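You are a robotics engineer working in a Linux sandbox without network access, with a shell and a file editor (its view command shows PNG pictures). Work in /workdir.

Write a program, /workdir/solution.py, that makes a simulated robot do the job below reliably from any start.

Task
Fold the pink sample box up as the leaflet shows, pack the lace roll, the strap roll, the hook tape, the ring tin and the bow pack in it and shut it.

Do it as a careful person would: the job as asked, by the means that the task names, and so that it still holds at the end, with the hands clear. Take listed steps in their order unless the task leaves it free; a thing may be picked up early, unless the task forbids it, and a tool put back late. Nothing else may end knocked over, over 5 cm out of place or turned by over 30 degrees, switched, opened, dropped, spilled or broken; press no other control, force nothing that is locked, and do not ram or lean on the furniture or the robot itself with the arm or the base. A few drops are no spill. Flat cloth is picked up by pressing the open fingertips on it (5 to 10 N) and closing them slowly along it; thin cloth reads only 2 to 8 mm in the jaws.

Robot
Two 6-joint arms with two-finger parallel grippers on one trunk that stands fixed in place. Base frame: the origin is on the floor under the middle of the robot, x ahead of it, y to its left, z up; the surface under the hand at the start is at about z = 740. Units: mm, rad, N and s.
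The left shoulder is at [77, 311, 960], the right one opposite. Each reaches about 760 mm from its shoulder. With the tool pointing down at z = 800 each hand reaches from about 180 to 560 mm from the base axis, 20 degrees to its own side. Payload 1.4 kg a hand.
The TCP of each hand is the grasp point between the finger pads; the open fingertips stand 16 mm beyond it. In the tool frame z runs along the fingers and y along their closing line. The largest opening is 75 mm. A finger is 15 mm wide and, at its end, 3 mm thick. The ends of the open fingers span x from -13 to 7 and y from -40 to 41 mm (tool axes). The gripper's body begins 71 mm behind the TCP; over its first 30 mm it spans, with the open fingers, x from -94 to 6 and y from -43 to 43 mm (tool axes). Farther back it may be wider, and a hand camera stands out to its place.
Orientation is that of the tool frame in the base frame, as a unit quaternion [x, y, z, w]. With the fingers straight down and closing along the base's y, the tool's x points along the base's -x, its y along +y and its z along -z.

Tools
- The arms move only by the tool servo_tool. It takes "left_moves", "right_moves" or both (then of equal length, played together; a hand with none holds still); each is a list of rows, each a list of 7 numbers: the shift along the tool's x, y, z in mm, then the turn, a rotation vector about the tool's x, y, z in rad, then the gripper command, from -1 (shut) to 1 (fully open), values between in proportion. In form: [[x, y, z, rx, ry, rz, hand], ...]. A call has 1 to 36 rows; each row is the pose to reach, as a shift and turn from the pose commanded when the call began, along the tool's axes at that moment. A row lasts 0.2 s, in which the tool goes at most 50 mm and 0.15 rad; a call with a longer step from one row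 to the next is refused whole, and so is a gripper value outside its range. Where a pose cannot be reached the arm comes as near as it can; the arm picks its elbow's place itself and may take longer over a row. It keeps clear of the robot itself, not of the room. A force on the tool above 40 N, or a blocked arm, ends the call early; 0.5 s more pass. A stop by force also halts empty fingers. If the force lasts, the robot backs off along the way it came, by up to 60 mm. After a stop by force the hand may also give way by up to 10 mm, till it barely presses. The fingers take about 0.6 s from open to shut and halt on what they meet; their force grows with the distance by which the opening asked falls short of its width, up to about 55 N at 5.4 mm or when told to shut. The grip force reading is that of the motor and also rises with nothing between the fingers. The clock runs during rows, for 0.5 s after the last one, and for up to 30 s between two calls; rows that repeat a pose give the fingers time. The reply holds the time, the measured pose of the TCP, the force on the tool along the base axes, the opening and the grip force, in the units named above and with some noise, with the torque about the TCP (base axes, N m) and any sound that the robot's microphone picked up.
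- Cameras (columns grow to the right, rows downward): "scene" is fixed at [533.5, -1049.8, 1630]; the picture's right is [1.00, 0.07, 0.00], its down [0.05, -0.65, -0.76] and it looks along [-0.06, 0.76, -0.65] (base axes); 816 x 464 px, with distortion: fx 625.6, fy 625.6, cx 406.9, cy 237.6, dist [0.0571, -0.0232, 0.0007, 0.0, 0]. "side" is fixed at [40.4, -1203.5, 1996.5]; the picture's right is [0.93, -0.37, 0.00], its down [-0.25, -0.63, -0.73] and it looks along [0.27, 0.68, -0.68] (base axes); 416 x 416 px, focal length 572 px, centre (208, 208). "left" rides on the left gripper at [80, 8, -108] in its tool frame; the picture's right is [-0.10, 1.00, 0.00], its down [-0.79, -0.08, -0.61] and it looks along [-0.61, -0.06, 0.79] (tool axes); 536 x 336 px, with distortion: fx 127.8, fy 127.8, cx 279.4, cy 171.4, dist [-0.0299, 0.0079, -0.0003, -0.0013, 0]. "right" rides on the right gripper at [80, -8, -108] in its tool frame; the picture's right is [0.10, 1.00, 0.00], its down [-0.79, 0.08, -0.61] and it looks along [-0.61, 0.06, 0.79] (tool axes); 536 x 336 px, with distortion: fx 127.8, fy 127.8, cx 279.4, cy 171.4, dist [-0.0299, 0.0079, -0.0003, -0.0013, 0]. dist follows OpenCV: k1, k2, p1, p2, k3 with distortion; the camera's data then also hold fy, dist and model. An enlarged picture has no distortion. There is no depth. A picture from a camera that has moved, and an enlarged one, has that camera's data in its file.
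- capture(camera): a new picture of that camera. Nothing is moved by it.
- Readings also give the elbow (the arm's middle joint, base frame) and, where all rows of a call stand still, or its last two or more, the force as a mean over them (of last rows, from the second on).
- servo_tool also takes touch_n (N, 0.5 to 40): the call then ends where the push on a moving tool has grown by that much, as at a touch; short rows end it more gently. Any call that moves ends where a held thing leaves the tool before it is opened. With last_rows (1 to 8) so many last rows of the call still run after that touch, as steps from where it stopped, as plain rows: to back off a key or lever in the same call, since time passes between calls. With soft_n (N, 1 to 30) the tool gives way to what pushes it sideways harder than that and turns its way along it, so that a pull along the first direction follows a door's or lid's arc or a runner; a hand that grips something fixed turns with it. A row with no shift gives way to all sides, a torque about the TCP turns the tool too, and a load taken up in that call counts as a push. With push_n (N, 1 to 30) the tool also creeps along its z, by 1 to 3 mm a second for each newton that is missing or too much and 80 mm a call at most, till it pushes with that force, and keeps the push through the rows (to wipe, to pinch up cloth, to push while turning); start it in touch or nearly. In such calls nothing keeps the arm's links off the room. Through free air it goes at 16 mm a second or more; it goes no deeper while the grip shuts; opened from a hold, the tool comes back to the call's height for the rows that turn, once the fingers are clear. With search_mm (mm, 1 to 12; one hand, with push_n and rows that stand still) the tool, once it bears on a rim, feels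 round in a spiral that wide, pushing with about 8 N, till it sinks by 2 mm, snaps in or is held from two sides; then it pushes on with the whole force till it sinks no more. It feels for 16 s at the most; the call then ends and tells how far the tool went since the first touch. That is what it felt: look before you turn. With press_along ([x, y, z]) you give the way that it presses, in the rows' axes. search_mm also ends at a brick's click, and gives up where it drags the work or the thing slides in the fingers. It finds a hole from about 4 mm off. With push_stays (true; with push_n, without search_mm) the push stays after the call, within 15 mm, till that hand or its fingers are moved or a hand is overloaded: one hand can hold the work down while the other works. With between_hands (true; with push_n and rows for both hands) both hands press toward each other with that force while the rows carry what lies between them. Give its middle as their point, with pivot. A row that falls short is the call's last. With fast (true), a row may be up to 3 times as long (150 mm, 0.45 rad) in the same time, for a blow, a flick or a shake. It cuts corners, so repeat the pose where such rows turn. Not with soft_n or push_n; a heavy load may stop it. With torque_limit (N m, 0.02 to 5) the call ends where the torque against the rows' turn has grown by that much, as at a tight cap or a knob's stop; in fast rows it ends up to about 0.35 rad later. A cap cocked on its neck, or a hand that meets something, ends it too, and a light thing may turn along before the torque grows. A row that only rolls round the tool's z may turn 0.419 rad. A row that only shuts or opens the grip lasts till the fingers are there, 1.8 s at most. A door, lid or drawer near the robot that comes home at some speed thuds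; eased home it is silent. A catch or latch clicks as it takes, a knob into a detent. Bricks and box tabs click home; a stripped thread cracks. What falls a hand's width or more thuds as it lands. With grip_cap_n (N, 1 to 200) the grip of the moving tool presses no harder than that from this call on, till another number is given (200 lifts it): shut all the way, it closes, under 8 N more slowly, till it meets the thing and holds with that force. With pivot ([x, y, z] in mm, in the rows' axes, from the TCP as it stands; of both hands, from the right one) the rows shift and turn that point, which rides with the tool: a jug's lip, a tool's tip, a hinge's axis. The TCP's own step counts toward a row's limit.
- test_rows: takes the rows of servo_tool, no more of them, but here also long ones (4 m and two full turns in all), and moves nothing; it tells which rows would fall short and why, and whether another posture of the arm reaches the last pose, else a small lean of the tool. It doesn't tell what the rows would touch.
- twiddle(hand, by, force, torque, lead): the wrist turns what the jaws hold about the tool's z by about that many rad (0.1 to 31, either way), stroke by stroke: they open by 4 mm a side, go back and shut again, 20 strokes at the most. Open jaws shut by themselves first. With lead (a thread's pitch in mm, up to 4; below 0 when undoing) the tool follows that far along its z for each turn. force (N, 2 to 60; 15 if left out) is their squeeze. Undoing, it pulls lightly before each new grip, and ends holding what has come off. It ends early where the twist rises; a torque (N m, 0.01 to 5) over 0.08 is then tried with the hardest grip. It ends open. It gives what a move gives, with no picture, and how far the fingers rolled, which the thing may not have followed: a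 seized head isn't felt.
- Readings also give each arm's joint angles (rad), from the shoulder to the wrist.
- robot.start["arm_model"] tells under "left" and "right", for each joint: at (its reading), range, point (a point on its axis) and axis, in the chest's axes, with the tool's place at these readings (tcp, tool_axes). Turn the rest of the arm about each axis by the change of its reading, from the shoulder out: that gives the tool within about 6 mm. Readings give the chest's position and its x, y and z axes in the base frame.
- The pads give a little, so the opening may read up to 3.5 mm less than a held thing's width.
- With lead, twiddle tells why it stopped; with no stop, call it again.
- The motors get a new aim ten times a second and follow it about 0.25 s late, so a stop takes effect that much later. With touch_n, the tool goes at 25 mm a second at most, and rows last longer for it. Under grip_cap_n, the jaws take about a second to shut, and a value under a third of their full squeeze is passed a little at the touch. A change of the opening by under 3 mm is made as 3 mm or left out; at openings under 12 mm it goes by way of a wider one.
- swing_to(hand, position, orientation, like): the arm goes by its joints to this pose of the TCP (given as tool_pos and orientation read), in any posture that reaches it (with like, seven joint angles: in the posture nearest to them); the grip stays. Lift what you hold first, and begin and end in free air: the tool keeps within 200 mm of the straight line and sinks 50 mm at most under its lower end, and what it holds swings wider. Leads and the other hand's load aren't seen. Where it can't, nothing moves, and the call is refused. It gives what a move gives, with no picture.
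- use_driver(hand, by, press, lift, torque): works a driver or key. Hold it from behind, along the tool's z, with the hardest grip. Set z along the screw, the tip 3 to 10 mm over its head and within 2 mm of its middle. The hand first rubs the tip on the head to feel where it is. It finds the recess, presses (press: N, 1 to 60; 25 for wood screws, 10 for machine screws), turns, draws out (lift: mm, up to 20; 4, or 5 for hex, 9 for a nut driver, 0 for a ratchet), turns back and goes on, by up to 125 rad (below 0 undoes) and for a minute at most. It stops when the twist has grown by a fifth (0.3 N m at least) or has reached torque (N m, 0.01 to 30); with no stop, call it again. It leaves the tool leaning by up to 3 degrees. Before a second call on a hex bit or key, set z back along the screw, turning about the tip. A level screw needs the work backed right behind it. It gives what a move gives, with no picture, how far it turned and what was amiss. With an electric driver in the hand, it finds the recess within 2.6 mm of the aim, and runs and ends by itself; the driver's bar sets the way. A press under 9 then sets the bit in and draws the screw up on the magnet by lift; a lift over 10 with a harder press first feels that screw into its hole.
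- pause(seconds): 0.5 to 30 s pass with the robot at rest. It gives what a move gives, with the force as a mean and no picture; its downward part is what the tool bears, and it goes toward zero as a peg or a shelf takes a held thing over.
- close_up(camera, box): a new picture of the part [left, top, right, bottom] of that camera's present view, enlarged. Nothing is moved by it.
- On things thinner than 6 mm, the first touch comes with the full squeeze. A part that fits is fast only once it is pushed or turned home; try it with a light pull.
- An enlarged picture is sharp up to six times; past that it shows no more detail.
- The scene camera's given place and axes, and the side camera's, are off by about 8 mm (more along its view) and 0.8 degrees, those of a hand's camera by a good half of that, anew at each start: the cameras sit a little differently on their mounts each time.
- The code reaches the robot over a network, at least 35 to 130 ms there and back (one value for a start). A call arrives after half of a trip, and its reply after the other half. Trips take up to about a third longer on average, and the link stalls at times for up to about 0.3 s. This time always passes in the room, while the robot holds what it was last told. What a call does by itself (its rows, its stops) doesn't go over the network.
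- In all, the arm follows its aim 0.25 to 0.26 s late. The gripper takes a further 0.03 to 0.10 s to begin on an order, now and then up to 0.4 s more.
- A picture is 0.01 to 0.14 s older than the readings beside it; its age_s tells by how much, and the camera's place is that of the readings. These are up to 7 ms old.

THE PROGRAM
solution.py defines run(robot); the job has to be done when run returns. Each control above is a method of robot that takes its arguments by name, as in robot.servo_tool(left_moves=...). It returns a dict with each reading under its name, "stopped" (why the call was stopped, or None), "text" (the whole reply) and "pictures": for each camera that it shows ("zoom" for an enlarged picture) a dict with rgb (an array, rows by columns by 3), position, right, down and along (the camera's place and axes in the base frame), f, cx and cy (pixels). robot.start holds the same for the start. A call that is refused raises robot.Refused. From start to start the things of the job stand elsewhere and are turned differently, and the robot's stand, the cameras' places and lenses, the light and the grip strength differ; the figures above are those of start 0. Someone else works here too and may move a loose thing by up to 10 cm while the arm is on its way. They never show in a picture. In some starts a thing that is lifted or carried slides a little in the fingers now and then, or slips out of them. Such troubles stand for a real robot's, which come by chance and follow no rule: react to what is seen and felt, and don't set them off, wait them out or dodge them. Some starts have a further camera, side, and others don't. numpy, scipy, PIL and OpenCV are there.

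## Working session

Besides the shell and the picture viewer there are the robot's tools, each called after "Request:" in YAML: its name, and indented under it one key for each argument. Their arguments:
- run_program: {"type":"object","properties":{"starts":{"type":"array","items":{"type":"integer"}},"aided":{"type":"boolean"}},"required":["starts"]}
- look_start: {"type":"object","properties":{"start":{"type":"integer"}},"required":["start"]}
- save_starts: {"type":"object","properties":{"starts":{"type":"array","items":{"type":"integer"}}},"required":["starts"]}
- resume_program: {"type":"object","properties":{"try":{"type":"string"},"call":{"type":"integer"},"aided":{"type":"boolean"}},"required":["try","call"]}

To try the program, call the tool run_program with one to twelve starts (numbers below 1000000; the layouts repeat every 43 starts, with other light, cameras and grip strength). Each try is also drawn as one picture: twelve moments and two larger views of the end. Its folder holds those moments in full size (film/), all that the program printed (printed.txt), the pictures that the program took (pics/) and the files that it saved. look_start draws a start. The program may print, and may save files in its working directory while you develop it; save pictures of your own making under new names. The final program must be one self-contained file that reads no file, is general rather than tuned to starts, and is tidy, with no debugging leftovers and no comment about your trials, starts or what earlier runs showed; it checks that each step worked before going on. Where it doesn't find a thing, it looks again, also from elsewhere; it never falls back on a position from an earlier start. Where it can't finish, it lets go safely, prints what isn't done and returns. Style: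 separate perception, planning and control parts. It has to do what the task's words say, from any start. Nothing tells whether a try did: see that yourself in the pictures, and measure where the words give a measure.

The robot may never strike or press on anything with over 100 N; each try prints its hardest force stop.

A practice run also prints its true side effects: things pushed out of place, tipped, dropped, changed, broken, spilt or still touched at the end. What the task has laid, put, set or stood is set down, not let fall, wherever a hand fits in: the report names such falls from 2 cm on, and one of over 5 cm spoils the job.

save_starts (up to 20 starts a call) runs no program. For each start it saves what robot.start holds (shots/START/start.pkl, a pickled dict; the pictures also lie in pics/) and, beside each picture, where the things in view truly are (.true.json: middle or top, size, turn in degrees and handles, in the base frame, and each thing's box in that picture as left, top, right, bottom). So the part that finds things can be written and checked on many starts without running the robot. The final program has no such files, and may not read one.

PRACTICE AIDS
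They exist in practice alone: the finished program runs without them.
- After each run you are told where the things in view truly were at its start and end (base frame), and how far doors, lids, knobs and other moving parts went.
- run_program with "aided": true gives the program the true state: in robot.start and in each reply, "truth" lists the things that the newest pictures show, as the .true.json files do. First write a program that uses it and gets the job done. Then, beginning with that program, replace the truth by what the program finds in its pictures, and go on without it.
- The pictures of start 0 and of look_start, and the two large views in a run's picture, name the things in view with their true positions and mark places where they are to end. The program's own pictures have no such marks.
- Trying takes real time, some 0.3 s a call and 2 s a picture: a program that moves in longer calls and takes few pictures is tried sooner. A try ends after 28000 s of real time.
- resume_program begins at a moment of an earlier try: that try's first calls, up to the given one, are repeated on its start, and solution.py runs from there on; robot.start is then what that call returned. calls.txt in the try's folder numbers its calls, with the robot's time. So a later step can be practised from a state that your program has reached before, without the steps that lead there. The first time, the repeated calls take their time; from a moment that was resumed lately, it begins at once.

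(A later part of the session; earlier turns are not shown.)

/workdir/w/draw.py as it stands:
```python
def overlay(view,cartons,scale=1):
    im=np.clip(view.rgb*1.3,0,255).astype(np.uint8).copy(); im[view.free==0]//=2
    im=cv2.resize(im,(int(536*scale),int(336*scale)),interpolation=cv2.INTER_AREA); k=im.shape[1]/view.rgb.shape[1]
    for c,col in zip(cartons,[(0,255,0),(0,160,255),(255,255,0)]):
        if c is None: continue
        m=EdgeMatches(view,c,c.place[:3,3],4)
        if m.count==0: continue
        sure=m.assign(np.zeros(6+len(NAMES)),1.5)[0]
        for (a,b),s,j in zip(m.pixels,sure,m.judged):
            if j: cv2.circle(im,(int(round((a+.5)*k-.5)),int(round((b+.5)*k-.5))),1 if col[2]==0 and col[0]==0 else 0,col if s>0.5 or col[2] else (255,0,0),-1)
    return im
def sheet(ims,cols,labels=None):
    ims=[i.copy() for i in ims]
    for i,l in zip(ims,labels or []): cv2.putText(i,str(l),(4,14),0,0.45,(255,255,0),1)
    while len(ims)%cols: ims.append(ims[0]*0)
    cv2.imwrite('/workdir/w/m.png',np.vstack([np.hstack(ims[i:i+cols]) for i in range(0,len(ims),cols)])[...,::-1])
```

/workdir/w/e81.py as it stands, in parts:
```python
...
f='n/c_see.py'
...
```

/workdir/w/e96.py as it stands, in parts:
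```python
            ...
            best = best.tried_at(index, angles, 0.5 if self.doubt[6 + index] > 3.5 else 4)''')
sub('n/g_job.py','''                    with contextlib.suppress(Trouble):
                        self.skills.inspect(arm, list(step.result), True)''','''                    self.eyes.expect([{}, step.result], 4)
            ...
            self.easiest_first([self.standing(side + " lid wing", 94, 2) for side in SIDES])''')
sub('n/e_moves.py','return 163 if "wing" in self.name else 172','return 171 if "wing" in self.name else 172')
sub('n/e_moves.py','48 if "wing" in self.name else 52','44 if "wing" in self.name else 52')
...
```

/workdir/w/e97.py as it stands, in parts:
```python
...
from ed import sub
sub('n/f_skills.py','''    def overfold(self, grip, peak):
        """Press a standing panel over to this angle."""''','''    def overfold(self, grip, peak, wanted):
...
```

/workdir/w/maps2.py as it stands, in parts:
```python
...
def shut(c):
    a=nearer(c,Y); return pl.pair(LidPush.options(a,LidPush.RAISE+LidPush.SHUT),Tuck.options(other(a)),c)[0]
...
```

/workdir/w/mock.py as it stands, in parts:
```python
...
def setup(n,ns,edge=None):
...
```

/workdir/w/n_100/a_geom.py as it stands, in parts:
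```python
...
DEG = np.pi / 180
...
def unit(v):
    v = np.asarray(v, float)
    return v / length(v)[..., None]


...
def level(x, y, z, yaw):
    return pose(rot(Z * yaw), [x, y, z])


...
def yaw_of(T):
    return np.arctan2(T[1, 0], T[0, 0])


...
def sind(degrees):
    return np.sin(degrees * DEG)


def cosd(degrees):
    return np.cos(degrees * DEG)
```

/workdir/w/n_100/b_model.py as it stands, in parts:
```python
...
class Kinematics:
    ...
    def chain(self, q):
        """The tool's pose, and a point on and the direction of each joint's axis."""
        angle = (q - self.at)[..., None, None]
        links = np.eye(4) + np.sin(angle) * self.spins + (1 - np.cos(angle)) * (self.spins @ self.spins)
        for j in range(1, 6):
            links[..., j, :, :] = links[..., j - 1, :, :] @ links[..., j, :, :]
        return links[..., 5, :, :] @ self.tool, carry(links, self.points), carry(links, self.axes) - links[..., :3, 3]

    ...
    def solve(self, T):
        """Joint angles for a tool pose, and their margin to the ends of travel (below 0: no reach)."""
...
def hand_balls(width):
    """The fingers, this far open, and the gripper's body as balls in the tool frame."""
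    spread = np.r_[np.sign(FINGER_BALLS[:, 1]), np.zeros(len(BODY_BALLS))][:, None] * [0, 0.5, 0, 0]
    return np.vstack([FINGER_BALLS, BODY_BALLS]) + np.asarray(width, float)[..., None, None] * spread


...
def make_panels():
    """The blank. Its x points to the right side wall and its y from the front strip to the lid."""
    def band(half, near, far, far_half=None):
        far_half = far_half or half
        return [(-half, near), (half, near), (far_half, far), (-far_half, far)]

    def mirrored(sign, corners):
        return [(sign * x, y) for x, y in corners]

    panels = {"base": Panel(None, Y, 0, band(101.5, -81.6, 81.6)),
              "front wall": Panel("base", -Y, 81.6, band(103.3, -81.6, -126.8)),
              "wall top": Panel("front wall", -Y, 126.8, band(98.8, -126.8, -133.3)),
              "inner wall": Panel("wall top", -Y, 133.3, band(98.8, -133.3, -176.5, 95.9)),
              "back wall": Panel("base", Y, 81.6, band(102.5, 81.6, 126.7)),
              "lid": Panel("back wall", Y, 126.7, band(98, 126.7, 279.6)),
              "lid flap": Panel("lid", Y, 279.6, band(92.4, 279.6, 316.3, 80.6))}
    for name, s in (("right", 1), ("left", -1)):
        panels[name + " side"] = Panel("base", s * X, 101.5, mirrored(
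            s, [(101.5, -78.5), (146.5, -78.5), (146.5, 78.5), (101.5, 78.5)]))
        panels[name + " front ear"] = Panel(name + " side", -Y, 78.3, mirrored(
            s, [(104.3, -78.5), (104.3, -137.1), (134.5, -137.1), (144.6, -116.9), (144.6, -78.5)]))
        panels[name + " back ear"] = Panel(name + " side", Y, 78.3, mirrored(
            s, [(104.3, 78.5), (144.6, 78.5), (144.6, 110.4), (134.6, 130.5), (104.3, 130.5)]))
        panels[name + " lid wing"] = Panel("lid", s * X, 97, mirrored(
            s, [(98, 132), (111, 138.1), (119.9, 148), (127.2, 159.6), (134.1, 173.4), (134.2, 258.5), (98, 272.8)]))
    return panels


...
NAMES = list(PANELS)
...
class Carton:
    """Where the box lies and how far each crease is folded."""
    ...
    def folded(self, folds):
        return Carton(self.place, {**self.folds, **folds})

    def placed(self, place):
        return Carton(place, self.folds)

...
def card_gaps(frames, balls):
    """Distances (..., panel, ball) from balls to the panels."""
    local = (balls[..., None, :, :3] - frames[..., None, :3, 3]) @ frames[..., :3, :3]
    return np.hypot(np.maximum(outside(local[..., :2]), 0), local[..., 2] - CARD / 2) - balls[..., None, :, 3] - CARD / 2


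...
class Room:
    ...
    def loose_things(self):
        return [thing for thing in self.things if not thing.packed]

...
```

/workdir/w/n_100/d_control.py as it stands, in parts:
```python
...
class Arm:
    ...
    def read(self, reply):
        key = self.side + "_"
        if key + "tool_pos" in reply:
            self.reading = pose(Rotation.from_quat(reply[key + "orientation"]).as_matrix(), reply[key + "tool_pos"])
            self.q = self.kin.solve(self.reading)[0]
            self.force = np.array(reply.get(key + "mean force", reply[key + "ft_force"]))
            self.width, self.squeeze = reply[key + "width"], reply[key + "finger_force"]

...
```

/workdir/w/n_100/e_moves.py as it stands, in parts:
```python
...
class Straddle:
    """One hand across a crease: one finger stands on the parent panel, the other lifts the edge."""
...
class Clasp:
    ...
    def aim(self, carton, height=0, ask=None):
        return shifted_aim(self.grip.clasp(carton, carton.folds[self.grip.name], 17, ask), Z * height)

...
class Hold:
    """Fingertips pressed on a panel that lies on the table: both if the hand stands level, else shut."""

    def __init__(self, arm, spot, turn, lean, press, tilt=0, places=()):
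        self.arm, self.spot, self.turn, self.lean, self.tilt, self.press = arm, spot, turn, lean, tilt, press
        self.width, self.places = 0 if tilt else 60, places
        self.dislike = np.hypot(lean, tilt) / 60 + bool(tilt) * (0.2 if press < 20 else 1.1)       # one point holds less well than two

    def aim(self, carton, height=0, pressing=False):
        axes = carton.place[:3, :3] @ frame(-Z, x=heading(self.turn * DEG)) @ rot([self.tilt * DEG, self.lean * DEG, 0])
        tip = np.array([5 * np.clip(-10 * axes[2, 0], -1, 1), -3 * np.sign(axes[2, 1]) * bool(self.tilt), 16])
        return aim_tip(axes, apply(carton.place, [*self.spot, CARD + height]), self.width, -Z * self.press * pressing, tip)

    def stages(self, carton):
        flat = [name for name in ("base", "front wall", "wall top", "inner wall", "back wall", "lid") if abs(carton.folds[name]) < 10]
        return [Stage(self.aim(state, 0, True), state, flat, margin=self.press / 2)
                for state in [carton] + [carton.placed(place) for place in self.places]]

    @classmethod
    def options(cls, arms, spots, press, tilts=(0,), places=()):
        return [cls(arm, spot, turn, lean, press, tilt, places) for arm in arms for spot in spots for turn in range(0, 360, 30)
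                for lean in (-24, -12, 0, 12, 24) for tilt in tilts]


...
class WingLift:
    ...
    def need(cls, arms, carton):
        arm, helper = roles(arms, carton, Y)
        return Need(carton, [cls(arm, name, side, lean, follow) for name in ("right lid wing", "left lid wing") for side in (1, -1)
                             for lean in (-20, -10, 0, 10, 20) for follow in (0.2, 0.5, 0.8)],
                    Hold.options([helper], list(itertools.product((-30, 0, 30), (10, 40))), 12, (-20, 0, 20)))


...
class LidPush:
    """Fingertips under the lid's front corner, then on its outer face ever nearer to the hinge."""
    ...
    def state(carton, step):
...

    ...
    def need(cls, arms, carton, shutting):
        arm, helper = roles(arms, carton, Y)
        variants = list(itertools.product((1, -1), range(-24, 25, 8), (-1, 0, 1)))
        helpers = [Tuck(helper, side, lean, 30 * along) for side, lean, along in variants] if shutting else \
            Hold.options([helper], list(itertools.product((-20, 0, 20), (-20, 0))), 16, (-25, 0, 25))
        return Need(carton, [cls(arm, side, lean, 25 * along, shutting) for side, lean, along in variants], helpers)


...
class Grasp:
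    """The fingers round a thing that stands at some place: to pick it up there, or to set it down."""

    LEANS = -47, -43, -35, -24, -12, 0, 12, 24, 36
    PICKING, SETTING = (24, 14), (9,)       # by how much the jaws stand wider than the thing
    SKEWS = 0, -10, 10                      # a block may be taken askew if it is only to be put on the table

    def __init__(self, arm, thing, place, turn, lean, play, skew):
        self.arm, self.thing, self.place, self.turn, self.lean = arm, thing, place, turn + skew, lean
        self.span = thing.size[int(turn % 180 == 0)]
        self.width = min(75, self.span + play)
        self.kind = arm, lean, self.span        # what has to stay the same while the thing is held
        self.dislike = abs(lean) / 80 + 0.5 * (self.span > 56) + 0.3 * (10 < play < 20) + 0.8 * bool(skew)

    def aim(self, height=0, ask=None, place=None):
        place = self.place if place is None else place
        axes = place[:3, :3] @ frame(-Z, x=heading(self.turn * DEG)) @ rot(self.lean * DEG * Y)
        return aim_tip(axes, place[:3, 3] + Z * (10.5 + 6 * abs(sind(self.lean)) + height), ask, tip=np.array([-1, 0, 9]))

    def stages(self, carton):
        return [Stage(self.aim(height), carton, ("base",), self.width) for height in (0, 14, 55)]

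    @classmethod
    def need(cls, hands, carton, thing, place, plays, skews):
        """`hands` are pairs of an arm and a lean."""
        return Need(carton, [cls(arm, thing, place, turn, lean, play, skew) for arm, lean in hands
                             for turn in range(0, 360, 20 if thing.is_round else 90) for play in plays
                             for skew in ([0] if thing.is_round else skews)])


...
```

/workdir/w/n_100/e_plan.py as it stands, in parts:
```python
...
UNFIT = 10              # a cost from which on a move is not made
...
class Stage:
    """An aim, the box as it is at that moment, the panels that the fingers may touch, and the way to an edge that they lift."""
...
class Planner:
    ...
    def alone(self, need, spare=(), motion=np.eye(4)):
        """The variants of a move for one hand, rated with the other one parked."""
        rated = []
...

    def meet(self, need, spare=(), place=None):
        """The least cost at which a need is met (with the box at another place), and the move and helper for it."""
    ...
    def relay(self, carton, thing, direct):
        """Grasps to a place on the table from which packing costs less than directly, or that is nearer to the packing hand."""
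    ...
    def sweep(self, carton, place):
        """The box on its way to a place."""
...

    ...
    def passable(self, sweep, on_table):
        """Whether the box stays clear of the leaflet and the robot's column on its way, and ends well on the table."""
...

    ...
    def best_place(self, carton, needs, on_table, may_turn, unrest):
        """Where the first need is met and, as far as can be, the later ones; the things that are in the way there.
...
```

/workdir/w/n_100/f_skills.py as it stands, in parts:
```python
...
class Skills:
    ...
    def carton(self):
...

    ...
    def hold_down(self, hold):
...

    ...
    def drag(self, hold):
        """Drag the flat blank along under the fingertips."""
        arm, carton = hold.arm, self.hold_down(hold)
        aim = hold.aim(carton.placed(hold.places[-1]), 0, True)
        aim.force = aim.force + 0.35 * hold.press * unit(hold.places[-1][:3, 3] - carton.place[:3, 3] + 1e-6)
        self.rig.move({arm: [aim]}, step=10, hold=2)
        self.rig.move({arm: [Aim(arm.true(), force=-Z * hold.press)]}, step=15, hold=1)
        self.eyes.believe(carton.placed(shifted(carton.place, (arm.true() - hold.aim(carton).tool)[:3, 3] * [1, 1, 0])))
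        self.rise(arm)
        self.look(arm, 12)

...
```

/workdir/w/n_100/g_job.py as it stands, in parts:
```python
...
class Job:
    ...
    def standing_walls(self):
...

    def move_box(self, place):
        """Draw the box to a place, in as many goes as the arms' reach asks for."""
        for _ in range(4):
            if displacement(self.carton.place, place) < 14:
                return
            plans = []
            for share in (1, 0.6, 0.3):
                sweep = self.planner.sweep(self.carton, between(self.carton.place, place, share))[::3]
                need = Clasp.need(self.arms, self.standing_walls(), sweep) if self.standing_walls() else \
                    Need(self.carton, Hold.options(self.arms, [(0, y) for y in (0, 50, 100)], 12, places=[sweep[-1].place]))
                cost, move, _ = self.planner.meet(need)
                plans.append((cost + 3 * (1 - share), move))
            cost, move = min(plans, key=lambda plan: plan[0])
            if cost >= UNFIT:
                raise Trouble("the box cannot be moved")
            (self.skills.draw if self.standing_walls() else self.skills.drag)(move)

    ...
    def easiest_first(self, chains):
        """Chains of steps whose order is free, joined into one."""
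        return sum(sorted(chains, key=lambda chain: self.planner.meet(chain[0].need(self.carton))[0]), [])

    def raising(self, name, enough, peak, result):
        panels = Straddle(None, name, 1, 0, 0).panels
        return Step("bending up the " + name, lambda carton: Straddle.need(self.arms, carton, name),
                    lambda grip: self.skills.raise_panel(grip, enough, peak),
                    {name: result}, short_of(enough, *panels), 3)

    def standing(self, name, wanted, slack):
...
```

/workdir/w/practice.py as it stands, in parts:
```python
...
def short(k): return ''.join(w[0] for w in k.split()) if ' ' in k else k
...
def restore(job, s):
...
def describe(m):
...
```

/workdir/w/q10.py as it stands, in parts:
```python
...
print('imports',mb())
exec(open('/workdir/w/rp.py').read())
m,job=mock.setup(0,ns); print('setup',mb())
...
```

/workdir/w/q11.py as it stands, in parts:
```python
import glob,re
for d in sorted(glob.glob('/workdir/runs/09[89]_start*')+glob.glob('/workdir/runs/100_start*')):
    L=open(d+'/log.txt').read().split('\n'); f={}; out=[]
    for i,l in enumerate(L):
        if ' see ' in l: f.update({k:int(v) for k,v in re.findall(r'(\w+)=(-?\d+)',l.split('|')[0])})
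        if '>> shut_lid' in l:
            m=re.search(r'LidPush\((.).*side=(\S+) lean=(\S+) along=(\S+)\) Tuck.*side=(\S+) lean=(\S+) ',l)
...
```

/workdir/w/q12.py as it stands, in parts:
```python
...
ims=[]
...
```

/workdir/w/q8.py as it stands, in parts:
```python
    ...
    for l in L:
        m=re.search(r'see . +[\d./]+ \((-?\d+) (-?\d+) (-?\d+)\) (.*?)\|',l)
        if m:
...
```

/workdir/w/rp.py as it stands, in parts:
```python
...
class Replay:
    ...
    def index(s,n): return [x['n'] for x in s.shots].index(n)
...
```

```bash
cd /workdir; cat > w/q13.py <<'E'
exec(open('/workdir/w/rp.py').read())
import re
m,job=mock.setup(0,ns)
for d in sorted(glob.glob('/workdir/runs/09[89]_start*')+glob.glob('/workdir/runs/100_start*')):
    L=open(d+'/log.txt').read().split('\n'); f={}; rec=None
    for i,l in enumerate(L):
        if ' see ' in l:
            f.update({k:int(v) for k,v in re.findall(r'(\w+)=(-?\d+)',l.split('|')[0])}); pl=list(map(float,re.search(r'\((-?\d+) (-?\d+) (-?\d+)\)',l).groups()))
        if '>> crease_lid' in l: cl=l
        if '>> stand_lid' in l: rec=(l,pl,dict(f))
        if rec and ('>> shut_lid' in l or 'FAILED' in l):
            l,pl0,f0=rec; g=re.search(r'Hold\((.) lean=(\S+) spot=\((\S+), (\S+)\) turn=(\S+) tilt=(\S+)\)',l).groups()
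            c=Carton(level(pl0[0],pl0[1],740,pl0[2]*DEG)).folded({**{n:90 for n in NAMES if 'side' in n or 'ear' in n or 'wall' in n},'back wall':15,'lid flap':60,'left lid wing':95,'right lid wing':95})
            arm=job.arms[g[0]=='r']; h=Hold(arm,(float(g[2]),float(g[3])),float(g[4]),float(g[1]),16,float(g[5])); tool=h.aim(c).tool
            balls=arm.kin.balls(arm.kin.solve(tool)[0],hand_balls(h.width))
            G=np.min([card_gaps(LidPush.state(c,s).frames,balls).min(1) for s in LidPush.RAISE],0)
            print(d.split('/')[-1],pl0,g,re.search(r'name=(\w+).*side=(\S+) lean=(\S+) .*follow=([\d.]+)',cl).groups(),'gaps',{short(n):int(G[NAMES.index(n)]) for n in NAMES if 'lid' in n},'wings',f0.get('rlw'),f0.get('llw'),'->',f.get('rlw'),f.get('llw')); break
E
OMP_NUM_THREADS=1 python3 w/q13.py | sed "s/'//g; s/\.0//g"; python3 w/q12.py 42:859,863,883 34:719,746,762 107:1092,1128,1169 2>&1 | tail -1
```

```text
098_start20 [477, 91, 139] (l, 0, -20, 0, 30, 25) (left, -1, -20, 0.2) gaps {lid: 23, lf: 28, rlw: -5, llw: 28} wings 96 94 -> 96 94
098_start22 [467, 130, 159] (l, 0, -20, -20, 0, 25) (left, -1, -20, 0.2) gaps {lid: 49, lf: 32, rlw: 56, llw: 12} wings 96 95 -> 96 95
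098_start23 [469, 44, 143] (l, 0, -20, -20, 30, 25) (left, -1, -10, 0.2) gaps {lid: 42, lf: 35, rlw: 9, llw: 45} wings 96 95 -> 96 95
098_start24 [441, 8, 152] (l, 0, 20, -20, 90, 0) (left, -1, -20, 0.2) gaps {lid: -25, lf: 14, rlw: 28, llw: 59} wings 94 96 -> 94 96
098_start25 [427, 56, 155] (l, -12, 20, -20, 30, 25) (left, -1, -10, 0.2) gaps {lid: 44, lf: 29, rlw: 20, llw: 76} wings 95 96 -> 95 96
098_start26 [487, 95, 146] (l, 0, -20, 0, 30, 25) (left, -1, -20, 0.2) gaps {lid: 24, lf: 28, rlw: -5, llw: 28} wings 96 94 -> 96 94
098_start27 [493, 90, 140] (l, -12, 20, -20, 30, 25) (left, -1, -20, 0.2) gaps {lid: 44, lf: 29, rlw: 20, llw: 76} wings 94 96 -> 94 96
098_start28 [447, 2, -179] (l, 0, -20, -20, 0, 25) (left, -1, -20, 0.2) gaps {lid: 49, lf: 32, rlw: 56, llw: 12} wings 95 94 -> 95 94
098_start29 [448, 44, 159] (l, 0, -20, -20, 0, 25) (left, -1, -20, 0.2) gaps {lid: 49, lf: 32, rlw: 56, llw: 12} wings 95 96 -> 95 96
098_start30 [449, 40, 159] (l, 0, -20, -20, 0, 25) (left, -1, -20, 0.2) gaps {lid: 49, lf: 32, rlw: 56, llw: 12} wings 96 96 -> 96 96
098_start31 [508, 42, 149] (l, 12, 20, 0, 60, 25) (left, -1, -20, 0.2) gaps {lid: -7, lf: 28, rlw: -24, llw: 91} wings 97 94 -> 82 94
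099_start50 [451, 48, -176] (l, 0, -20, -20, 0, 25) (right, 1, -10, 0.2) gaps {lid: 49, lf: 32, rlw: 56, llw: 12} wings 93 95 -> 93 95
099_start51 [452, -42, 19] (r, 0, 20, -20, 180, -25) (right, 1, -20, 0.2) gaps {lid: 49, lf: 32, rlw: 12, llw: 56} wings 96 97 -> 96 97
099_start54 [347, 3, -158] (l, 0, -20, -20, 0, 25) (right, -1, 20, 0.8) gaps {lid: 49, lf: 32, rlw: 56, llw: 12} wings 93 98 -> 93 98
099_start57 [467, -131, 19] (r, 0, 20, -20, 180, -25) (right, 1, -20, 0.2) gaps {lid: 49, lf: 32, rlw: 12, llw: 56} wings 97 96 -> 97 96
099_start58 [430, 39, 159] (l, 0, -20, -20, 0, 25) (left, -1, -10, 0.2) gaps {lid: 49, lf: 32, rlw: 56, llw: 12} wings 95 94 -> 95 94
099_start67 [440, 88, 154] (l, 0, 20, -20, 90, 0) (left, -1, -20, 0.2) gaps {lid: -25, lf: 14, rlw: 28, llw: 59} wings 96 96 -> 96 96
099_start68 [352, 8, -157] (l, 0, -20, -20, 0, 25) (right, -1, 10, 0.5) gaps {lid: 49, lf: 32, rlw: 56, llw: 12} wings 95 97 -> 95 97
099_start69 [483, 83, 148] (l, 0, -20, -20, 30, 25) (left, -1, -20, 0.2) gaps {lid: 42, lf: 35, rlw: 9, llw: 45} wings 96 94 -> 96 94
099_start71 [458, 51, 140] (l, -24, 20, -20, 30, 25) (left, -1, -20, 0.2) gaps {lid: 32, lf: 14, rlw: 17, llw: 96} wings 95 95 -> 95 95
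099_start73 [448, 41, 160] (l, 0, -20, -20, 0, 25) (left, -1, -20, 0.2) gaps {lid: 49, lf: 32, rlw: 56, llw: 12} wings 96 96 -> 96 96
100_start107 [389, 132, 169] (l, 0, -20, 0, 330, 25) (left, -1, -20, 0.2) gaps {lid: -3, lf: -9, rlw: 86, llw: -20} wings 96 94 -> 96 76
100_start33 [468, 140, 147] (l, 0, -20, -20, 30, 25) (left, -1, -20, 0.2) gaps {lid: 42, lf: 35, rlw: 9, llw: 45} wings 96 95 -> 96 95
100_start34 [530, 78, 138] (l, 0, 20, -20, 90, 25) (left, -1, -20, 0.2) gaps {lid: -24, lf: 5, rlw: -2, llw: 111} wings 94 94 -> 72 94
100_start35 [406, 132, 170] (l, 0, -20, -20, 0, 25) (left, -1, -10, 0.2) gaps {lid: 49, lf: 32, rlw: 56, llw: 12} wings 95 96 -> 95 96
100_start36 [511, 82, 139] (l, -12, -20, -20, 30, 25) (left, -1, -20, 0.2) gaps {lid: 37, lf: 29, rlw: 0, llw: 45} wings 96 95 -> 96 95
100_start37 [489, 129, 169] (l, 0, -20, -20, 0, 25) (left, -1, -20, 0.2) gaps {lid: 49, lf: 32, rlw: 56, llw: 12} wings 96 95 -> 93 92
100_start38 [351, 128, -169] (l, 0, -20, -20, 0, 25) (right, 1, -10, 0.2) gaps {lid: 49, lf: 32, rlw: 56, llw: 12} wings 95 95 -> 95 95
100_start39 [497, -49, 40] (r, 12, -20, 0, 120, -25) (right, 1, -10, 0.2) gaps {lid: -7, lf: 28, rlw: 91, llw: -24} wings 95 96 -> 95 96
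100_start40 [317, 236, -158] (l, 0, -20, -20, 330, 25) (right, 1, -20, 0.2) gaps {lid: 15, lf: 9, rlw: 101, llw: -15} wings 96 95 -> 96 95
100_start41 [372, 82, -160] (l, 0, -20, -20, 0, 25) (right, 1, -10, 0.2) gaps {lid: 49, lf: 32, rlw: 56, llw: 12} wings 95 95 -> 95 95
100_start42 [505, 56, 135] (l, 12, 0, 0, 60, 25) (left, -1, -20, 0.2) gaps {lid: -7, lf: 28, rlw: -9, llw: 73} wings 96 95 -> 77 95
IndexError: list index out of range
```

```bash
cd /workdir; cat > w/e102.py <<'E'
import sys; sys.path.insert(0,'w'); from ed import sub
sub('n/e_moves.py','''    """Fingertips pressed on a panel that lies on the table: both if the hand stands level, else shut."""

    def __init__(self, arm, spot, turn, lean, press, tilt=0, places=()):
        self.arm, self.spot, self.turn, self.lean, self.tilt, self.press = arm, spot, turn, lean, tilt, press
        self.width, self.places = 0 if tilt else 60, places
''','''    """Fingertips pressed on a panel that lies on the table: both if the hand stands level, else shut.

    `later` are states that the box gets into meanwhile.
    """

    def __init__(self, arm, spot, turn, lean, press, tilt=0, later=()):
        self.arm, self.spot, self.turn, self.lean, self.tilt, self.press = arm, spot, turn, lean, tilt, press
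        self.width, self.later = 0 if tilt else 60, later
''')
sub('n/e_moves.py','''        return [Stage(self.aim(state, 0, True), state, flat, margin=self.press / 2)
                for state in [carton] + [carton.placed(place) for place in self.places]]

    @classmethod
    def options(cls, arms, spots, press, tilts=(0,), places=()):
        return [cls(arm, spot, turn, lean, press, tilt, places) for''','''        return [Stage(self.aim(state, 0, True), state, flat, margin=self.press / 2 if state is carton else 3) for state in [carton, *self.later]]

    @classmethod
    def options(cls, arms, spots, press, tilts=(0,), later=()):
        return [cls(arm, spot, turn, lean, press, tilt, later) for''')
sub('n/e_moves.py','''(-20, 0))), 16, (-25, 0, 25))''','''(-20, 0))), 16, (-25, 0, 25), [cls.state(carton, cls.RAISE[-1])])''')
sub('n/f_skills.py','''        arm, carton = hold.arm, self.hold_down(hold)
        aim = hold.aim(carton.placed(hold.places[-1]), 0, True)
        aim.force = aim.force + 0.35 * hold.press * unit(hold.places[-1][:3, 3] - carton.place[:3, 3] + 1e-6)''','''        arm, carton, end = hold.arm, self.hold_down(hold), hold.later[-1]
        aim = hold.aim(end, 0, True)
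        aim.force = aim.force + 0.35 * hold.press * unit(end.place[:3, 3] - carton.place[:3, 3] + 1e-6)''')
sub('n/g_job.py','''12, places=[sweep[-1].place]))''','''12, later=sweep[-1:]))''')
E
python3 w/e102.py; grep -n "places" n/e_moves.py | head; cat > w/q14.py <<'E'
exec(open('/workdir/w/rp.py').read())
np.set_printoptions(precision=1,suppress=True)
R=Replay(100,32); job=R.job; k=sorted(R.log['states'])[0]; restore(job,R.log['states'][k]); P=job.planner; c=job.carton
print(c.place[:2,3],yaw_of(c.place)/DEG,job.room.near_edge,job.room.leaflet_foot,job.room.leaflet_span,P.FLAWS)
for name in ('left side','right side'):
  need=Straddle.need(job.arms,c,name); r=P.alone(need)[0]; print(name,r[0],describe(r[1]),r[3])
  for y in (-80,-40,0,40,80,130,180,230):
    row=[]
    for x in range(270,431,20):
        place=level(x,y,job.room.height,yaw_of(c.place)); sw=P.sweep(c,place)
        row.append('%5.1f%s'%(P.meet(need,job.room.things,place)[0],' ' if P.passable(sw,False) else '*'))
    print(y,*row)
R=Replay(100,39); job=R.job; restore(job,R.log['states'][1027]); P=job.planner; c=job.carton; t=job.room.loose_things[0]
print(t.name,t.place[:3,3],yaw_of(t.place)/DEG,t.size,job.room.leaflet_foot,job.room.leaflet_span)
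need=Grasp.need(list(itertools.product(job.arms,Grasp.LEANS)),c,t,t.place,Grasp.PICKING,Grasp.SKEWS)
for r in P.alone(need,[t])[:8]: print('%.1f'%r[0],describe(r[1]),r[1].width,r[3])
E
OMP_NUM_THREADS=1 python3 w/q14.py; grep -n "def leaflet_gaps" -A12 n/b_model.py
```

```text
445:    """Free places in the box, each with its dislike: the middle for the smallest thing, the corners for the others."""
447:        places = [(carton.place @ level(x, y + 2, CARD, yaw), dislike + yaw / 4) for x, y, dislike in spots
449:        return [(place, dislike) for place, dislike in places if lies_apart(place, things)
[396.7 161.1] 173.23374324323913 180 537.7117966873019 (np.int64(-66), np.int64(354)) ('reach', 'lead', 'skid', 'card', 'table', 'support', 'furniture', 'things', 'trunk', 'arms')
left side 22.55601790618976 Straddle(l name=left side side=1 lean=12 along=28.0) [17.   0.7  4.   0.   0.   0.   0.   0.   0.   0. ]
-80   2.1    2.1    2.4    2.8    4.4    6.4*  15.8*  16.6*  23.6*
-40   1.8    1.6    2.0    2.5    3.7    9.5*  16.5*  15.8*  14.9*
0   1.7    1.4    1.7    2.4    3.4    8.4*  15.9*  16.7*  15.9*
40   2.0    1.4    1.6    2.3    3.2    7.6*  17.3*  16.1*  15.1*
80   3.0    1.7    1.6    2.3    3.4    9.8*  20.7*  19.4*  18.3*
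130  15.6    2.4    2.5    4.8    5.1    6.5*  19.9*  19.7*  54.2*
180  18.1    5.5    5.0    4.9    5.1    6.3*  28.0*  29.9*  50.5*
230   8.4    5.5    5.2    5.0    5.2    6.3*  27.5*  41.2*  37.2*
right side 13.743772839224045 Straddle(l name=right side side=1 lean=0 along=-56) [13.6  0.   0.   0.   0.   0.   0.   0.   0.   0. ]
-80  34.6   27.7   27.3   27.3   24.4   21.5*  16.0*   1.5*   0.6*
-40  34.8   27.7   27.3   27.3   27.3   24.6*  17.6*   2.0*   0.9*
0  34.6   27.9   27.3   27.3   21.6   18.6*  16.2*   4.0*   1.2*
40  34.3   28.7   20.5   16.5   13.9   14.5*  14.5*   2.8*   1.2*
80  34.6   30.6   15.5   14.5   15.1   13.1*  13.0*   4.1*   1.0*
130  34.7   31.1   16.3   14.0   13.8   13.8*  14.5*   4.3*   1.0*
180  35.0   30.3   27.4   15.2   13.3   13.5*  13.3*   1.9*   0.9*
230  33.3   28.3   27.6   18.0   14.4   24.9*  16.9*   1.5*   0.7*
bow pack [ 712.1 -147.7  739.6] 62.0 [60. 40. 22.] 650.2765167680618 (np.int64(-57), np.int64(360))
30.6 Grasp(r lean=-47 turn=100) 75 [28.7  0.   0.   0.   0.   0.   0.   0.   0.   0. ]
30.9 Grasp(r lean=-47 turn=100) 74.0 [28.7  0.   0.   0.   0.   0.   0.   0.   0.   0. ]
31.0 Grasp(r lean=36 turn=270) 75 [30.1  0.   0.   0.   0.   0.   0.   0.   0.   0. ]
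31.3 Grasp(r lean=36 turn=270) 74.0 [30.1  0.   0.   0.   0.   0.   0.   0.   0.   0. ]
31.7 Grasp(r lean=36 turn=-10) 64.0 [30.5  0.   0.   0.   0.   0.   0.   0.   0.   0. ]
32.0 Grasp(r lean=36 turn=-10) 54.0 [30.5  0.   0.   0.   0.   0.   0.   0.   0.   0. ]
39.2 Grasp(r lean=36 turn=280) 75 [37.4  0.   0.   0.   0.   0.   0.   0.   0.   0. ]
39.5 Grasp(r lean=36 turn=280) 74.0 [37.4  0.   0.   0.   0.   0.   0.   0.   0.   0. ]
262:    def leaflet_gaps(self, balls):
263-        before = self.leaflet_foot + self.LEAFLET_LEAN * (balls[..., 2] - self.height) - balls[..., 0]
264-        beside = np.maximum(self.leaflet_span[0] - balls[..., 1], balls[..., 1] - self.leaflet_span[1])
265-        return np.maximum(before, beside) - balls[..., 3]
266-
267-    def has_room_for(self, carton):
268-        """Whether the box can be there at all, unlike its likenesses on the leaflet."""
269-        return carton.place[0, 3] > self.near_edge - 10 and self.leaflet_gaps(np.pad(carton.corners("base"), ((0, 0), (0, 1)))).min() > -30
270-
271-    def shelf_gaps(self, balls):
272-        """Past the table's ends there may be furniture."""
273-        return np.minimum(balls[..., 1] - self.ends[0] + 120, self.ends[1] + 20 - balls[..., 1]) - balls[..., 3]
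274-
```

```bash
cd /workdir; cat > w/e103.py <<'E'
import sys; sys.path.insert(0,'w'); from ed import sub
sub('n/e_moves.py','''    SKEWS = 0, -10, 10                      # a block may be taken askew if it is only to be put on the table
''','''    SKEWS = 0, -10, 10, -20, 20, -30, 30    # a block that is only to be put on the table may be taken askew; the jaws turn it
''')
sub('n/e_moves.py','''        self.width = min(75, self.span + play)
''','''        across = self.span * cosd(skew) + thing.size[int(turn % 180 != 0)] * abs(sind(skew))
        self.width = min(75, across + play)
''')
sub('n/e_moves.py','''+ 0.8 * bool(skew)''','''+ 0.8 * bool(skew) + (skew / 35) ** 2 + UNFIT * (across > 68)''')
sub('n/g_job.py','''        """Chains of steps whose order is free, joined into one."""
        return sum(sorted(chains, key=lambda chain: self.planner.meet(chain[0].need(self.carton))[0]), [])
''','''        """Chains of steps whose order is free, joined into one."""
        def cost(chain):
            need = chain[0].need(self.carton)
            here = self.planner.meet(need)[0]
            stuck = here >= UNFIT and not self.standing_walls() and self.planner.best_place(self.carton, [need], False, False, 0)[0] is None
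            return stuck, here

        return sum(sorted(chains, key=cost), [])
''')
E
python3 w/e103.py; sed -i 's/^R=Replay(100,32)/if 0:\n R=Replay(100,32)/' w/q14.py; cat > w/q14.py <<'E'
exec(open('/workdir/w/rp.py').read())
np.set_printoptions(precision=1,suppress=True)
R=Replay(100,39); job=R.job; restore(job,R.log['states'][1027]); P=job.planner; c=job.carton; t=job.room.loose_things[0]
need=Grasp.need(list(itertools.product(job.arms,(-60,-54)+Grasp.LEANS+(45,54))),c,t,t.place,Grasp.PICKING[:1],Grasp.SKEWS+(-40,40))
for r in P.alone(need,[t])[:12]: print('%.1f'%r[0],describe(r[1]),r[1].width,r[3])
r=P.relay(c,t,10); print(r[0], r[1] and (describe(r[1]),describe(r[2]),r[2].place[:2,3]))
E
OMP_NUM_THREADS=1 python3 w/q14.py; grep -n "def spot" -A32 n/c_see.py; cat w/q7.py 2>/dev/null | head -20; grep -ln layouts.json w/*.py
```

```text
3.6 Grasp(r lean=-47 turn=150) 75 [0.7 0.  0.  0.  0.8 0.  0.  0.  0.  0. ]
13.7 Grasp(r lean=-47 turn=120) 75 [0.2 0.  0.  0.  0.8 0.  0.  0.  0.  0. ]
13.7 Grasp(r lean=-47 turn=140) 75 [0.1 0.  0.  0.  0.8 0.  0.  0.  0.  0. ]
14.1 Grasp(r lean=-47 turn=130) 75 [0.1 0.  0.  0.  0.8 0.  0.  0.  0.  0. ]
23.4 Grasp(r lean=-54 turn=160) 75 [ 0.   0.   0.   0.  21.6  0.   0.   0.   0.   0. ]
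23.8 Grasp(r lean=-54 turn=150) 75 [ 0.   0.   0.   0.  21.6  0.   0.   0.   0.   0. ]
24.9 Grasp(r lean=-54 turn=170) 73.81120078050414 [23.3  0.   0.   0.   0.   0.   0.   0.   0.   0. ]
24.9 Grasp(r lean=-54 turn=90) 75 [23.8  0.   0.   0.   0.   0.   0.   0.   0.   0. ]
26.0 Grasp(r lean=54 turn=0) 64.0 [25.3  0.   0.   0.   0.   0.   0.   0.   0.   0. ]
26.1 Grasp(r lean=-47 turn=160) 75 [24.4  0.   0.   0.   0.   0.   0.   0.   0.   0. ]
27.4 Grasp(r lean=-47 turn=110) 75 [ 1.   0.   0.  12.9  0.8  0.   0.4  0.   0.   0. ]
30.0 Grasp(r lean=45 turn=270) 75 [28.9  0.   0.   0.   0.   0.   0.   0.   0.   0. ]
5.65255078862014 ('Grasp(r lean=-47 turn=150)', 'Grasp(r lean=-47 turn=180)', array([ 328.3, -152.5]))
635:    def spot(self, view, thing, reach=None):
636-        """How well a thing is seen, and where: within `reach` of where it was, or anywhere on the table."""
637-        room = self.room
638-        xs, ys, floor = (room.near_edge, room.near_edge + 560), (room.ends[0] + 15, room.ends[1] - 15), room.height
639-        if reach and thing.place is not None:
640-            x, y, z = thing.place[:3, 3]
641-            xs, ys, floor = (x - reach, x + reach), (y - reach, y + reach), z if z < room.height + 2 * CARD else floor
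642-        view = view.without(other for other in room.things if other is not thing and other.seen)
643-        view.cover([(room.leaflet_foot + room.LEAFLET_LEAN * up, y, room.height + up) for y in room.leaflet_span for up in (0, 250)], 2)
644-        score, place = find_thing(view, thing, xs, ys, floor)
645-        if thing.place is not None and place[:3, 0] @ thing.place[:3, 0] < 0:
646-            place = place @ level(0, 0, 0, np.pi)
647-        return score, place
648-
649-    def find_room(self, views):
650-        """The table and the leaflet, from some wide views. True if both are found."""
651-        views = [view.renew() for view in views]
652-        return find_leaflet(views, self.room, self.carton.place[:3, 3]) and find_table(views, self.room)
653-
654-    def find_things(self, views, reach=None):
655-        """Look for the things that are not seen yet: anywhere, or within reach of where they were. True if none is left."""
656-        for thing in sorted(self.room.things, key=lambda thing: -length(COLOURS.get(thing.name, (0, 0)))):
657-            if not thing.seen:
658-                score, place = max((self.spot(view, thing, reach) for view in views), key=lambda found: found[0])
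659-                if score > 0.42:
660-                    thing.place, thing.seen = place, True
661-        return all(thing.seen for thing in self.room.things)
exec(open('/workdir/w/rp.py').read())
import json
np.set_printoptions(precision=0,suppress=True,linewidth=200)
out={}
for s in range(32):
    for d in sorted(glob.glob('/workdir/runs/0[89]*_start%d'%s))[::-1]:
        try: st=pickle.load(open(d+'/log.pkl','rb'))['states']
        except Exception: continue
        if st and min(st)<140:
            x=st[min(st)]; r=x['room']; p=x['carton'][0]
            out[s]=dict(room={k:np.array(v,float).tolist() for k,v in r.items()},box=[*p[:2,3],yaw_of(p)],things=[[*t[0][:2,3],yaw_of(t[0])] for t in x['things']])
            print(s,'edge %d foot %d'%(r['near_edge'],r['leaflet_foot']),np.array(r['leaflet_span']),np.array(r['ends']),'box',p[:2,3],round(yaw_of(p)/DEG),*[t[0][:2,3] for t in x['things']],round(yaw_of(x['things'][-1][0])/DEG))
            break
json.dump(out,open('/workdir/w/layouts.json','w'))
w/q7.py
w/stress.py
```

```bash
cd /workdir; cat w/q7.py; cat w/stress.sh; ls runs | tail -20; nproc; free -m
```

```text
exec(open('/workdir/w/rp.py').read())
import json
np.set_printoptions(precision=0,suppress=True,linewidth=200)
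out={}
for s in range(32):
    for d in sorted(glob.glob('/workdir/runs/0[89]*_start%d'%s))[::-1]:
        try: st=pickle.load(open(d+'/log.pkl','rb'))['states']
        except Exception: continue
        if st and min(st)<140:
            x=st[min(st)]; r=x['room']; p=x['carton'][0]
            out[s]=dict(room={k:np.array(v,float).tolist() for k,v in r.items()},box=[*p[:2,3],yaw_of(p)],things=[[*t[0][:2,3],yaw_of(t[0])] for t in x['things']])
            print(s,'edge %d foot %d'%(r['near_edge'],r['leaflet_foot']),np.array(r['leaflet_span']),np.array(r['ends']),'box',p[:2,3],round(yaw_of(p)/DEG),*[t[0][:2,3] for t in x['things']],round(yaw_of(x['things'][-1][0])/DEG))
            break
json.dump(out,open('/workdir/w/layouts.json','w'))
#!/bin/bash
cd /workdir; export OMP_NUM_THREADS=1
echo "$@" | tr ' ' '\n' | xargs -P 2 -I{} sh -c 'nice -n 19 timeout 3000 python3 w/stress.py {} > w/mocks/{}.txt 2>&1'
099_start58
099_start63
099_start64
099_start67
099_start68
099_start69
099_start71
099_start73
100_start107
100_start32
100_start33
100_start34
100_start35
100_start36
100_start37
100_start38
100_start39
100_start40
100_start41
100_start42
2
               total        used        free      shared  buff/cache   available
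Mem:            3984         397        3165          13         681        3586
Swap:              0           0           0
```

```bash
cd /workdir; export OMP_NUM_THREADS=1; sed -i "s/range(32)/range(43)/; s#sorted(glob.glob('/workdir/runs/0\[89\]\*_start%d'%s))#sorted(glob.glob('/workdir/runs/0[89]*_start%d'%s)+glob.glob('/workdir/runs/100_start%d'%s))#" w/q7.py; python3 w/q7.py | tail -12; cat w/stress.py | head -60; (time bash w/stress.sh 32 39 34 42) 2>&1 | tail -3; for i in 32 39 34 42; do echo "== $i"; tail -n 2 w/mocks/$i.txt; done
```

```text
31 edge 273 foot 663 [-225  192] [-572.  620.] box [445.  66.] -171 [575. 344.] [389. 322.] [ 316. -272.] [ 409. -322.] [ 533. -315.] -2
32 edge 180 foot 537 [-66 354] [-472.  718.] box [397. 161.] 173 [235. 340.] [412. 426.] [ 531. -182.] [ 372. -248.] [ 562. -285.] 76
33 edge 220 foot 576 [-237   72] [-632.  560.] box [390.  15.] 163 [311. 258.] [417. 300.] [ 499. -334.] [ 346. -409.] [ 460. -487.] 100
34 edge 317 foot 719 [-105  315] [-522.  670.] box [476. 129.] -171 [560. 388.] [429. 410.] [ 635. -276.] [ 548. -253.] [ 497. -409.] 72
35 edge 181 foot 559 [  3 462] [-430.  765.] box [337. 196.] 172 [382. 547.] [334. 452.] [ 242. -224.] [ 455. -154.] [ 374. -255.] 86
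36 edge 306 foot 666 [-156  210] [-482.  710.] box [471. 145.] -177 [610. 436.] [460. 468.] [ 368. -204.] [ 468. -239.] [ 667. -273.] 122
37 edge 311 foot 701 [-84 333] [-572.  622.] box [486.  46.] 147 [457. 302.] [562. 364.] [ 482. -342.] [ 590. -240.] [ 676. -293.] 112
38 edge 180 foot 550 [-180  234] [-530.  665.] box [377. 123.] -173 [408. 363.] [467. 490.] [ 298. -232.] [ 292. -352.] [ 438. -382.] 28
39 edge 278 foot 650 [-57 360] [-478.  720.] box [434.  94.] 39 [503. 368.] [399. 470.] [ 378. -312.] [ 570. -325.] [ 712. -148.] 62
40 edge 180 foot 522 [-312   63] [-632.  560.] box [340.   3.] 155 [259. 318.] [408. 276.] [ 194. -316.] [ 286. -416.] [ 199. -419.] 166
41 edge 212 foot 578 [-237  180] [-630.  562.] box [360.  49.] -171 [477. 299.] [342. 346.] [ 557. -362.] [ 296. -312.] [ 389. -376.] 136
42 edge 306 foot 696 [-147  270] [-532.  662.] box [474. 157.] 171 [432. 416.] [554. 424.] [ 382. -376.] [ 425. -230.] [ 482. -390.] 164
"""stress.py N : kinematic mock on a logged layout (N<43) or a random one (N>=100)"""
import sys,json,time,pickle,numpy as np
sys.path.insert(0,'/workdir/w'); import mock
n=int(sys.argv[1]); ns=mock.load(); m,job=mock.setup(0,ns); level,Carton,room=ns['level'],ns['Carton'],job.room
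if n<100:
    L=json.load(open('/workdir/w/layouts.json'))[str(n)]; vars(room).update(L['room']); room.height=740.
    job.eyes.carton=Carton(level(*L['box'][:2],740,L['box'][2]))
    for t,p in zip(room.things,L['things']): t.place=level(*p[:2],740,p[2])
else:
    r=np.random.default_rng(n); yc=r.choice([-35,25,70,120,175],p=[.15,.2,.3,.25,.1]); edge=r.choice([175,220,265,310],p=[.12,.35,.33,.2])
    room.near_edge=max(180,edge); room.ends=(yc-597,yc+597); room.leaflet_foot=edge+r.uniform(345,412); lc=yc+r.uniform(-110,100); room.leaflet_span=(lc-210,lc+210)
    while True:
        c=Carton(level(edge+r.uniform(110,235),yc+r.uniform(-70,85),740,np.radians(r.uniform(145,203) if r.random()<.85 else r.uniform(-20,44))))
        pts=ns['edge_points'](c)
        if room.leaflet_gaps(np.pad(pts,((0,0),(0,1)))).min()>5: break
    job.eyes.carton=c
    for t in room.things: t.place=None
    for i,t in enumerate(room.things):
        while True:
            p=level(edge+r.uniform(25,420),yc+(r.uniform(200,460) if i<2 else -r.uniform(220,470)),740,r.uniform(0,np.pi)); b=np.r_[p[:3,3],t.radius][None]
            if ns['card_gaps'](c.frames,b).min()>15 and room.leaflet_gaps(b).min()>15 and room.thing_gaps(b).min()>25 and p[0,3]<710: t.place=p; break
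print('edge',room.near_edge,'foot %d'%room.leaflet_foot,np.round(room.leaflet_span),'box',job.carton.place[:2,3].round(),round(np.degrees(ns['yaw_of'](job.carton.place))),*[t.place[:2,3].round() for t in room.things])
t=time.time()
try: job.fold_and_pack(); print('OK',end=' ')
except ns['Trouble'] as e: print('FAIL',job.doing,e,end=' ')
finally: pickle.dump(ns['LOG']['states'],open('/workdir/w/mocks/%d.pkl'%n,'wb'))
import resource; print('cpu %d'%(time.time()-t),'calls',ns['LOG']['n'],'MB',resource.getrusage(0).ru_maxrss//1024)
real	2m32.147s
user	4m34.349s
sys	0m5.535s
== 32
756/1471s >> shut_lid LidPush(r name=back wall side=-1 lean=0 along=-25) Tuck(l name=front wall side=1 lean=0 along=-30) cost 1.5
OK cpu 57 calls 821 MB 167
== 39
603/1208s >> shut_lid LidPush(l name=back wall side=1 lean=8 along=25) Tuck(r name=front wall side=-1 lean=0 along=30) cost 1.7
OK cpu 76 calls 666 MB 166
== 34
635/1277s >> shut_lid LidPush(r name=back wall side=-1 lean=8 along=-25) Tuck(l name=front wall side=1 lean=0 along=-30) cost 1.8
OK cpu 72 calls 695 MB 166
== 42
655/1309s >> shut_lid LidPush(r name=back wall side=-1 lean=8 along=-25) Tuck(l name=front wall side=1 lean=0 along=-30) cost 1.8
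OK cpu 74 calls 715 MB 167
```

```bash
cd /workdir; export OMP_NUM_THREADS=1; (time bash w/stress.sh 21 31 40 0 5 8) 2>&1 | tail -3; for i in 21 31 40 0 5 8; do echo "== $i"; tail -n 1 w/mocks/$i.txt; done; for i in 32 39 34 42 21 31 40 0 5 8; do grep -h "stand_lid" w/mocks/$i.txt | cut -c1-200; done
```

```text
real	3m29.885s
user	6m3.479s
sys	0m7.468s
== 21
OK cpu 56 calls 789 MB 168
== 31
OK cpu 109 calls 743 MB 171
== 40
OK cpu 38 calls 744 MB 166
== 0
OK cpu 55 calls 694 MB 166
== 5
OK cpu 53 calls 709 MB 184
== 8
OK cpu 58 calls 704 MB 183
580/1124s >> stand_lid LidPush(r name=back wall side=-1 lean=0 along=25) Hold(l lean=0 spot=(-20, -20) turn=0 tilt=25) cost 1.8
466/940s >> stand_lid LidPush(l name=back wall side=1 lean=-8 along=-25) Hold(r lean=0 spot=(20, -20) turn=180 tilt=-25) cost 1.7
482/972s >> stand_lid LidPush(r name=back wall side=-1 lean=-8 along=25) Hold(l lean=0 spot=(-20, -20) turn=0 tilt=25) cost 1.6
501/1007s >> stand_lid LidPush(r name=back wall side=-1 lean=-8 along=25) Hold(l lean=0 spot=(-20, -20) turn=0 tilt=25) cost 1.6
567/1107s >> stand_lid LidPush(r name=back wall side=-1 lean=-8 along=25) Hold(l lean=0 spot=(-20, -20) turn=0 tilt=25) cost 2.1
529/1037s >> stand_lid LidPush(r name=back wall side=-1 lean=-8 along=25) Hold(l lean=0 spot=(-20, -20) turn=0 tilt=25) cost 1.6
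512/1018s >> stand_lid LidPush(r name=back wall side=-1 lean=0 along=25) Hold(l lean=0 spot=(-20, -20) turn=0 tilt=25) cost 1.8
480/962s >> stand_lid LidPush(r name=back wall side=-1 lean=-8 along=25) Hold(l lean=0 spot=(-20, -20) turn=0 tilt=25) cost 1.6
521/1048s >> stand_lid LidPush(r name=back wall side=-1 lean=-8 along=25) Hold(l lean=0 spot=(-20, -20) turn=0 tilt=25) cost 1.7
520/1032s >> stand_lid LidPush(l name=back wall side=1 lean=-8 along=-25) Hold(r lean=0 spot=(20, -20) turn=180 tilt=-25) cost 1.7
```

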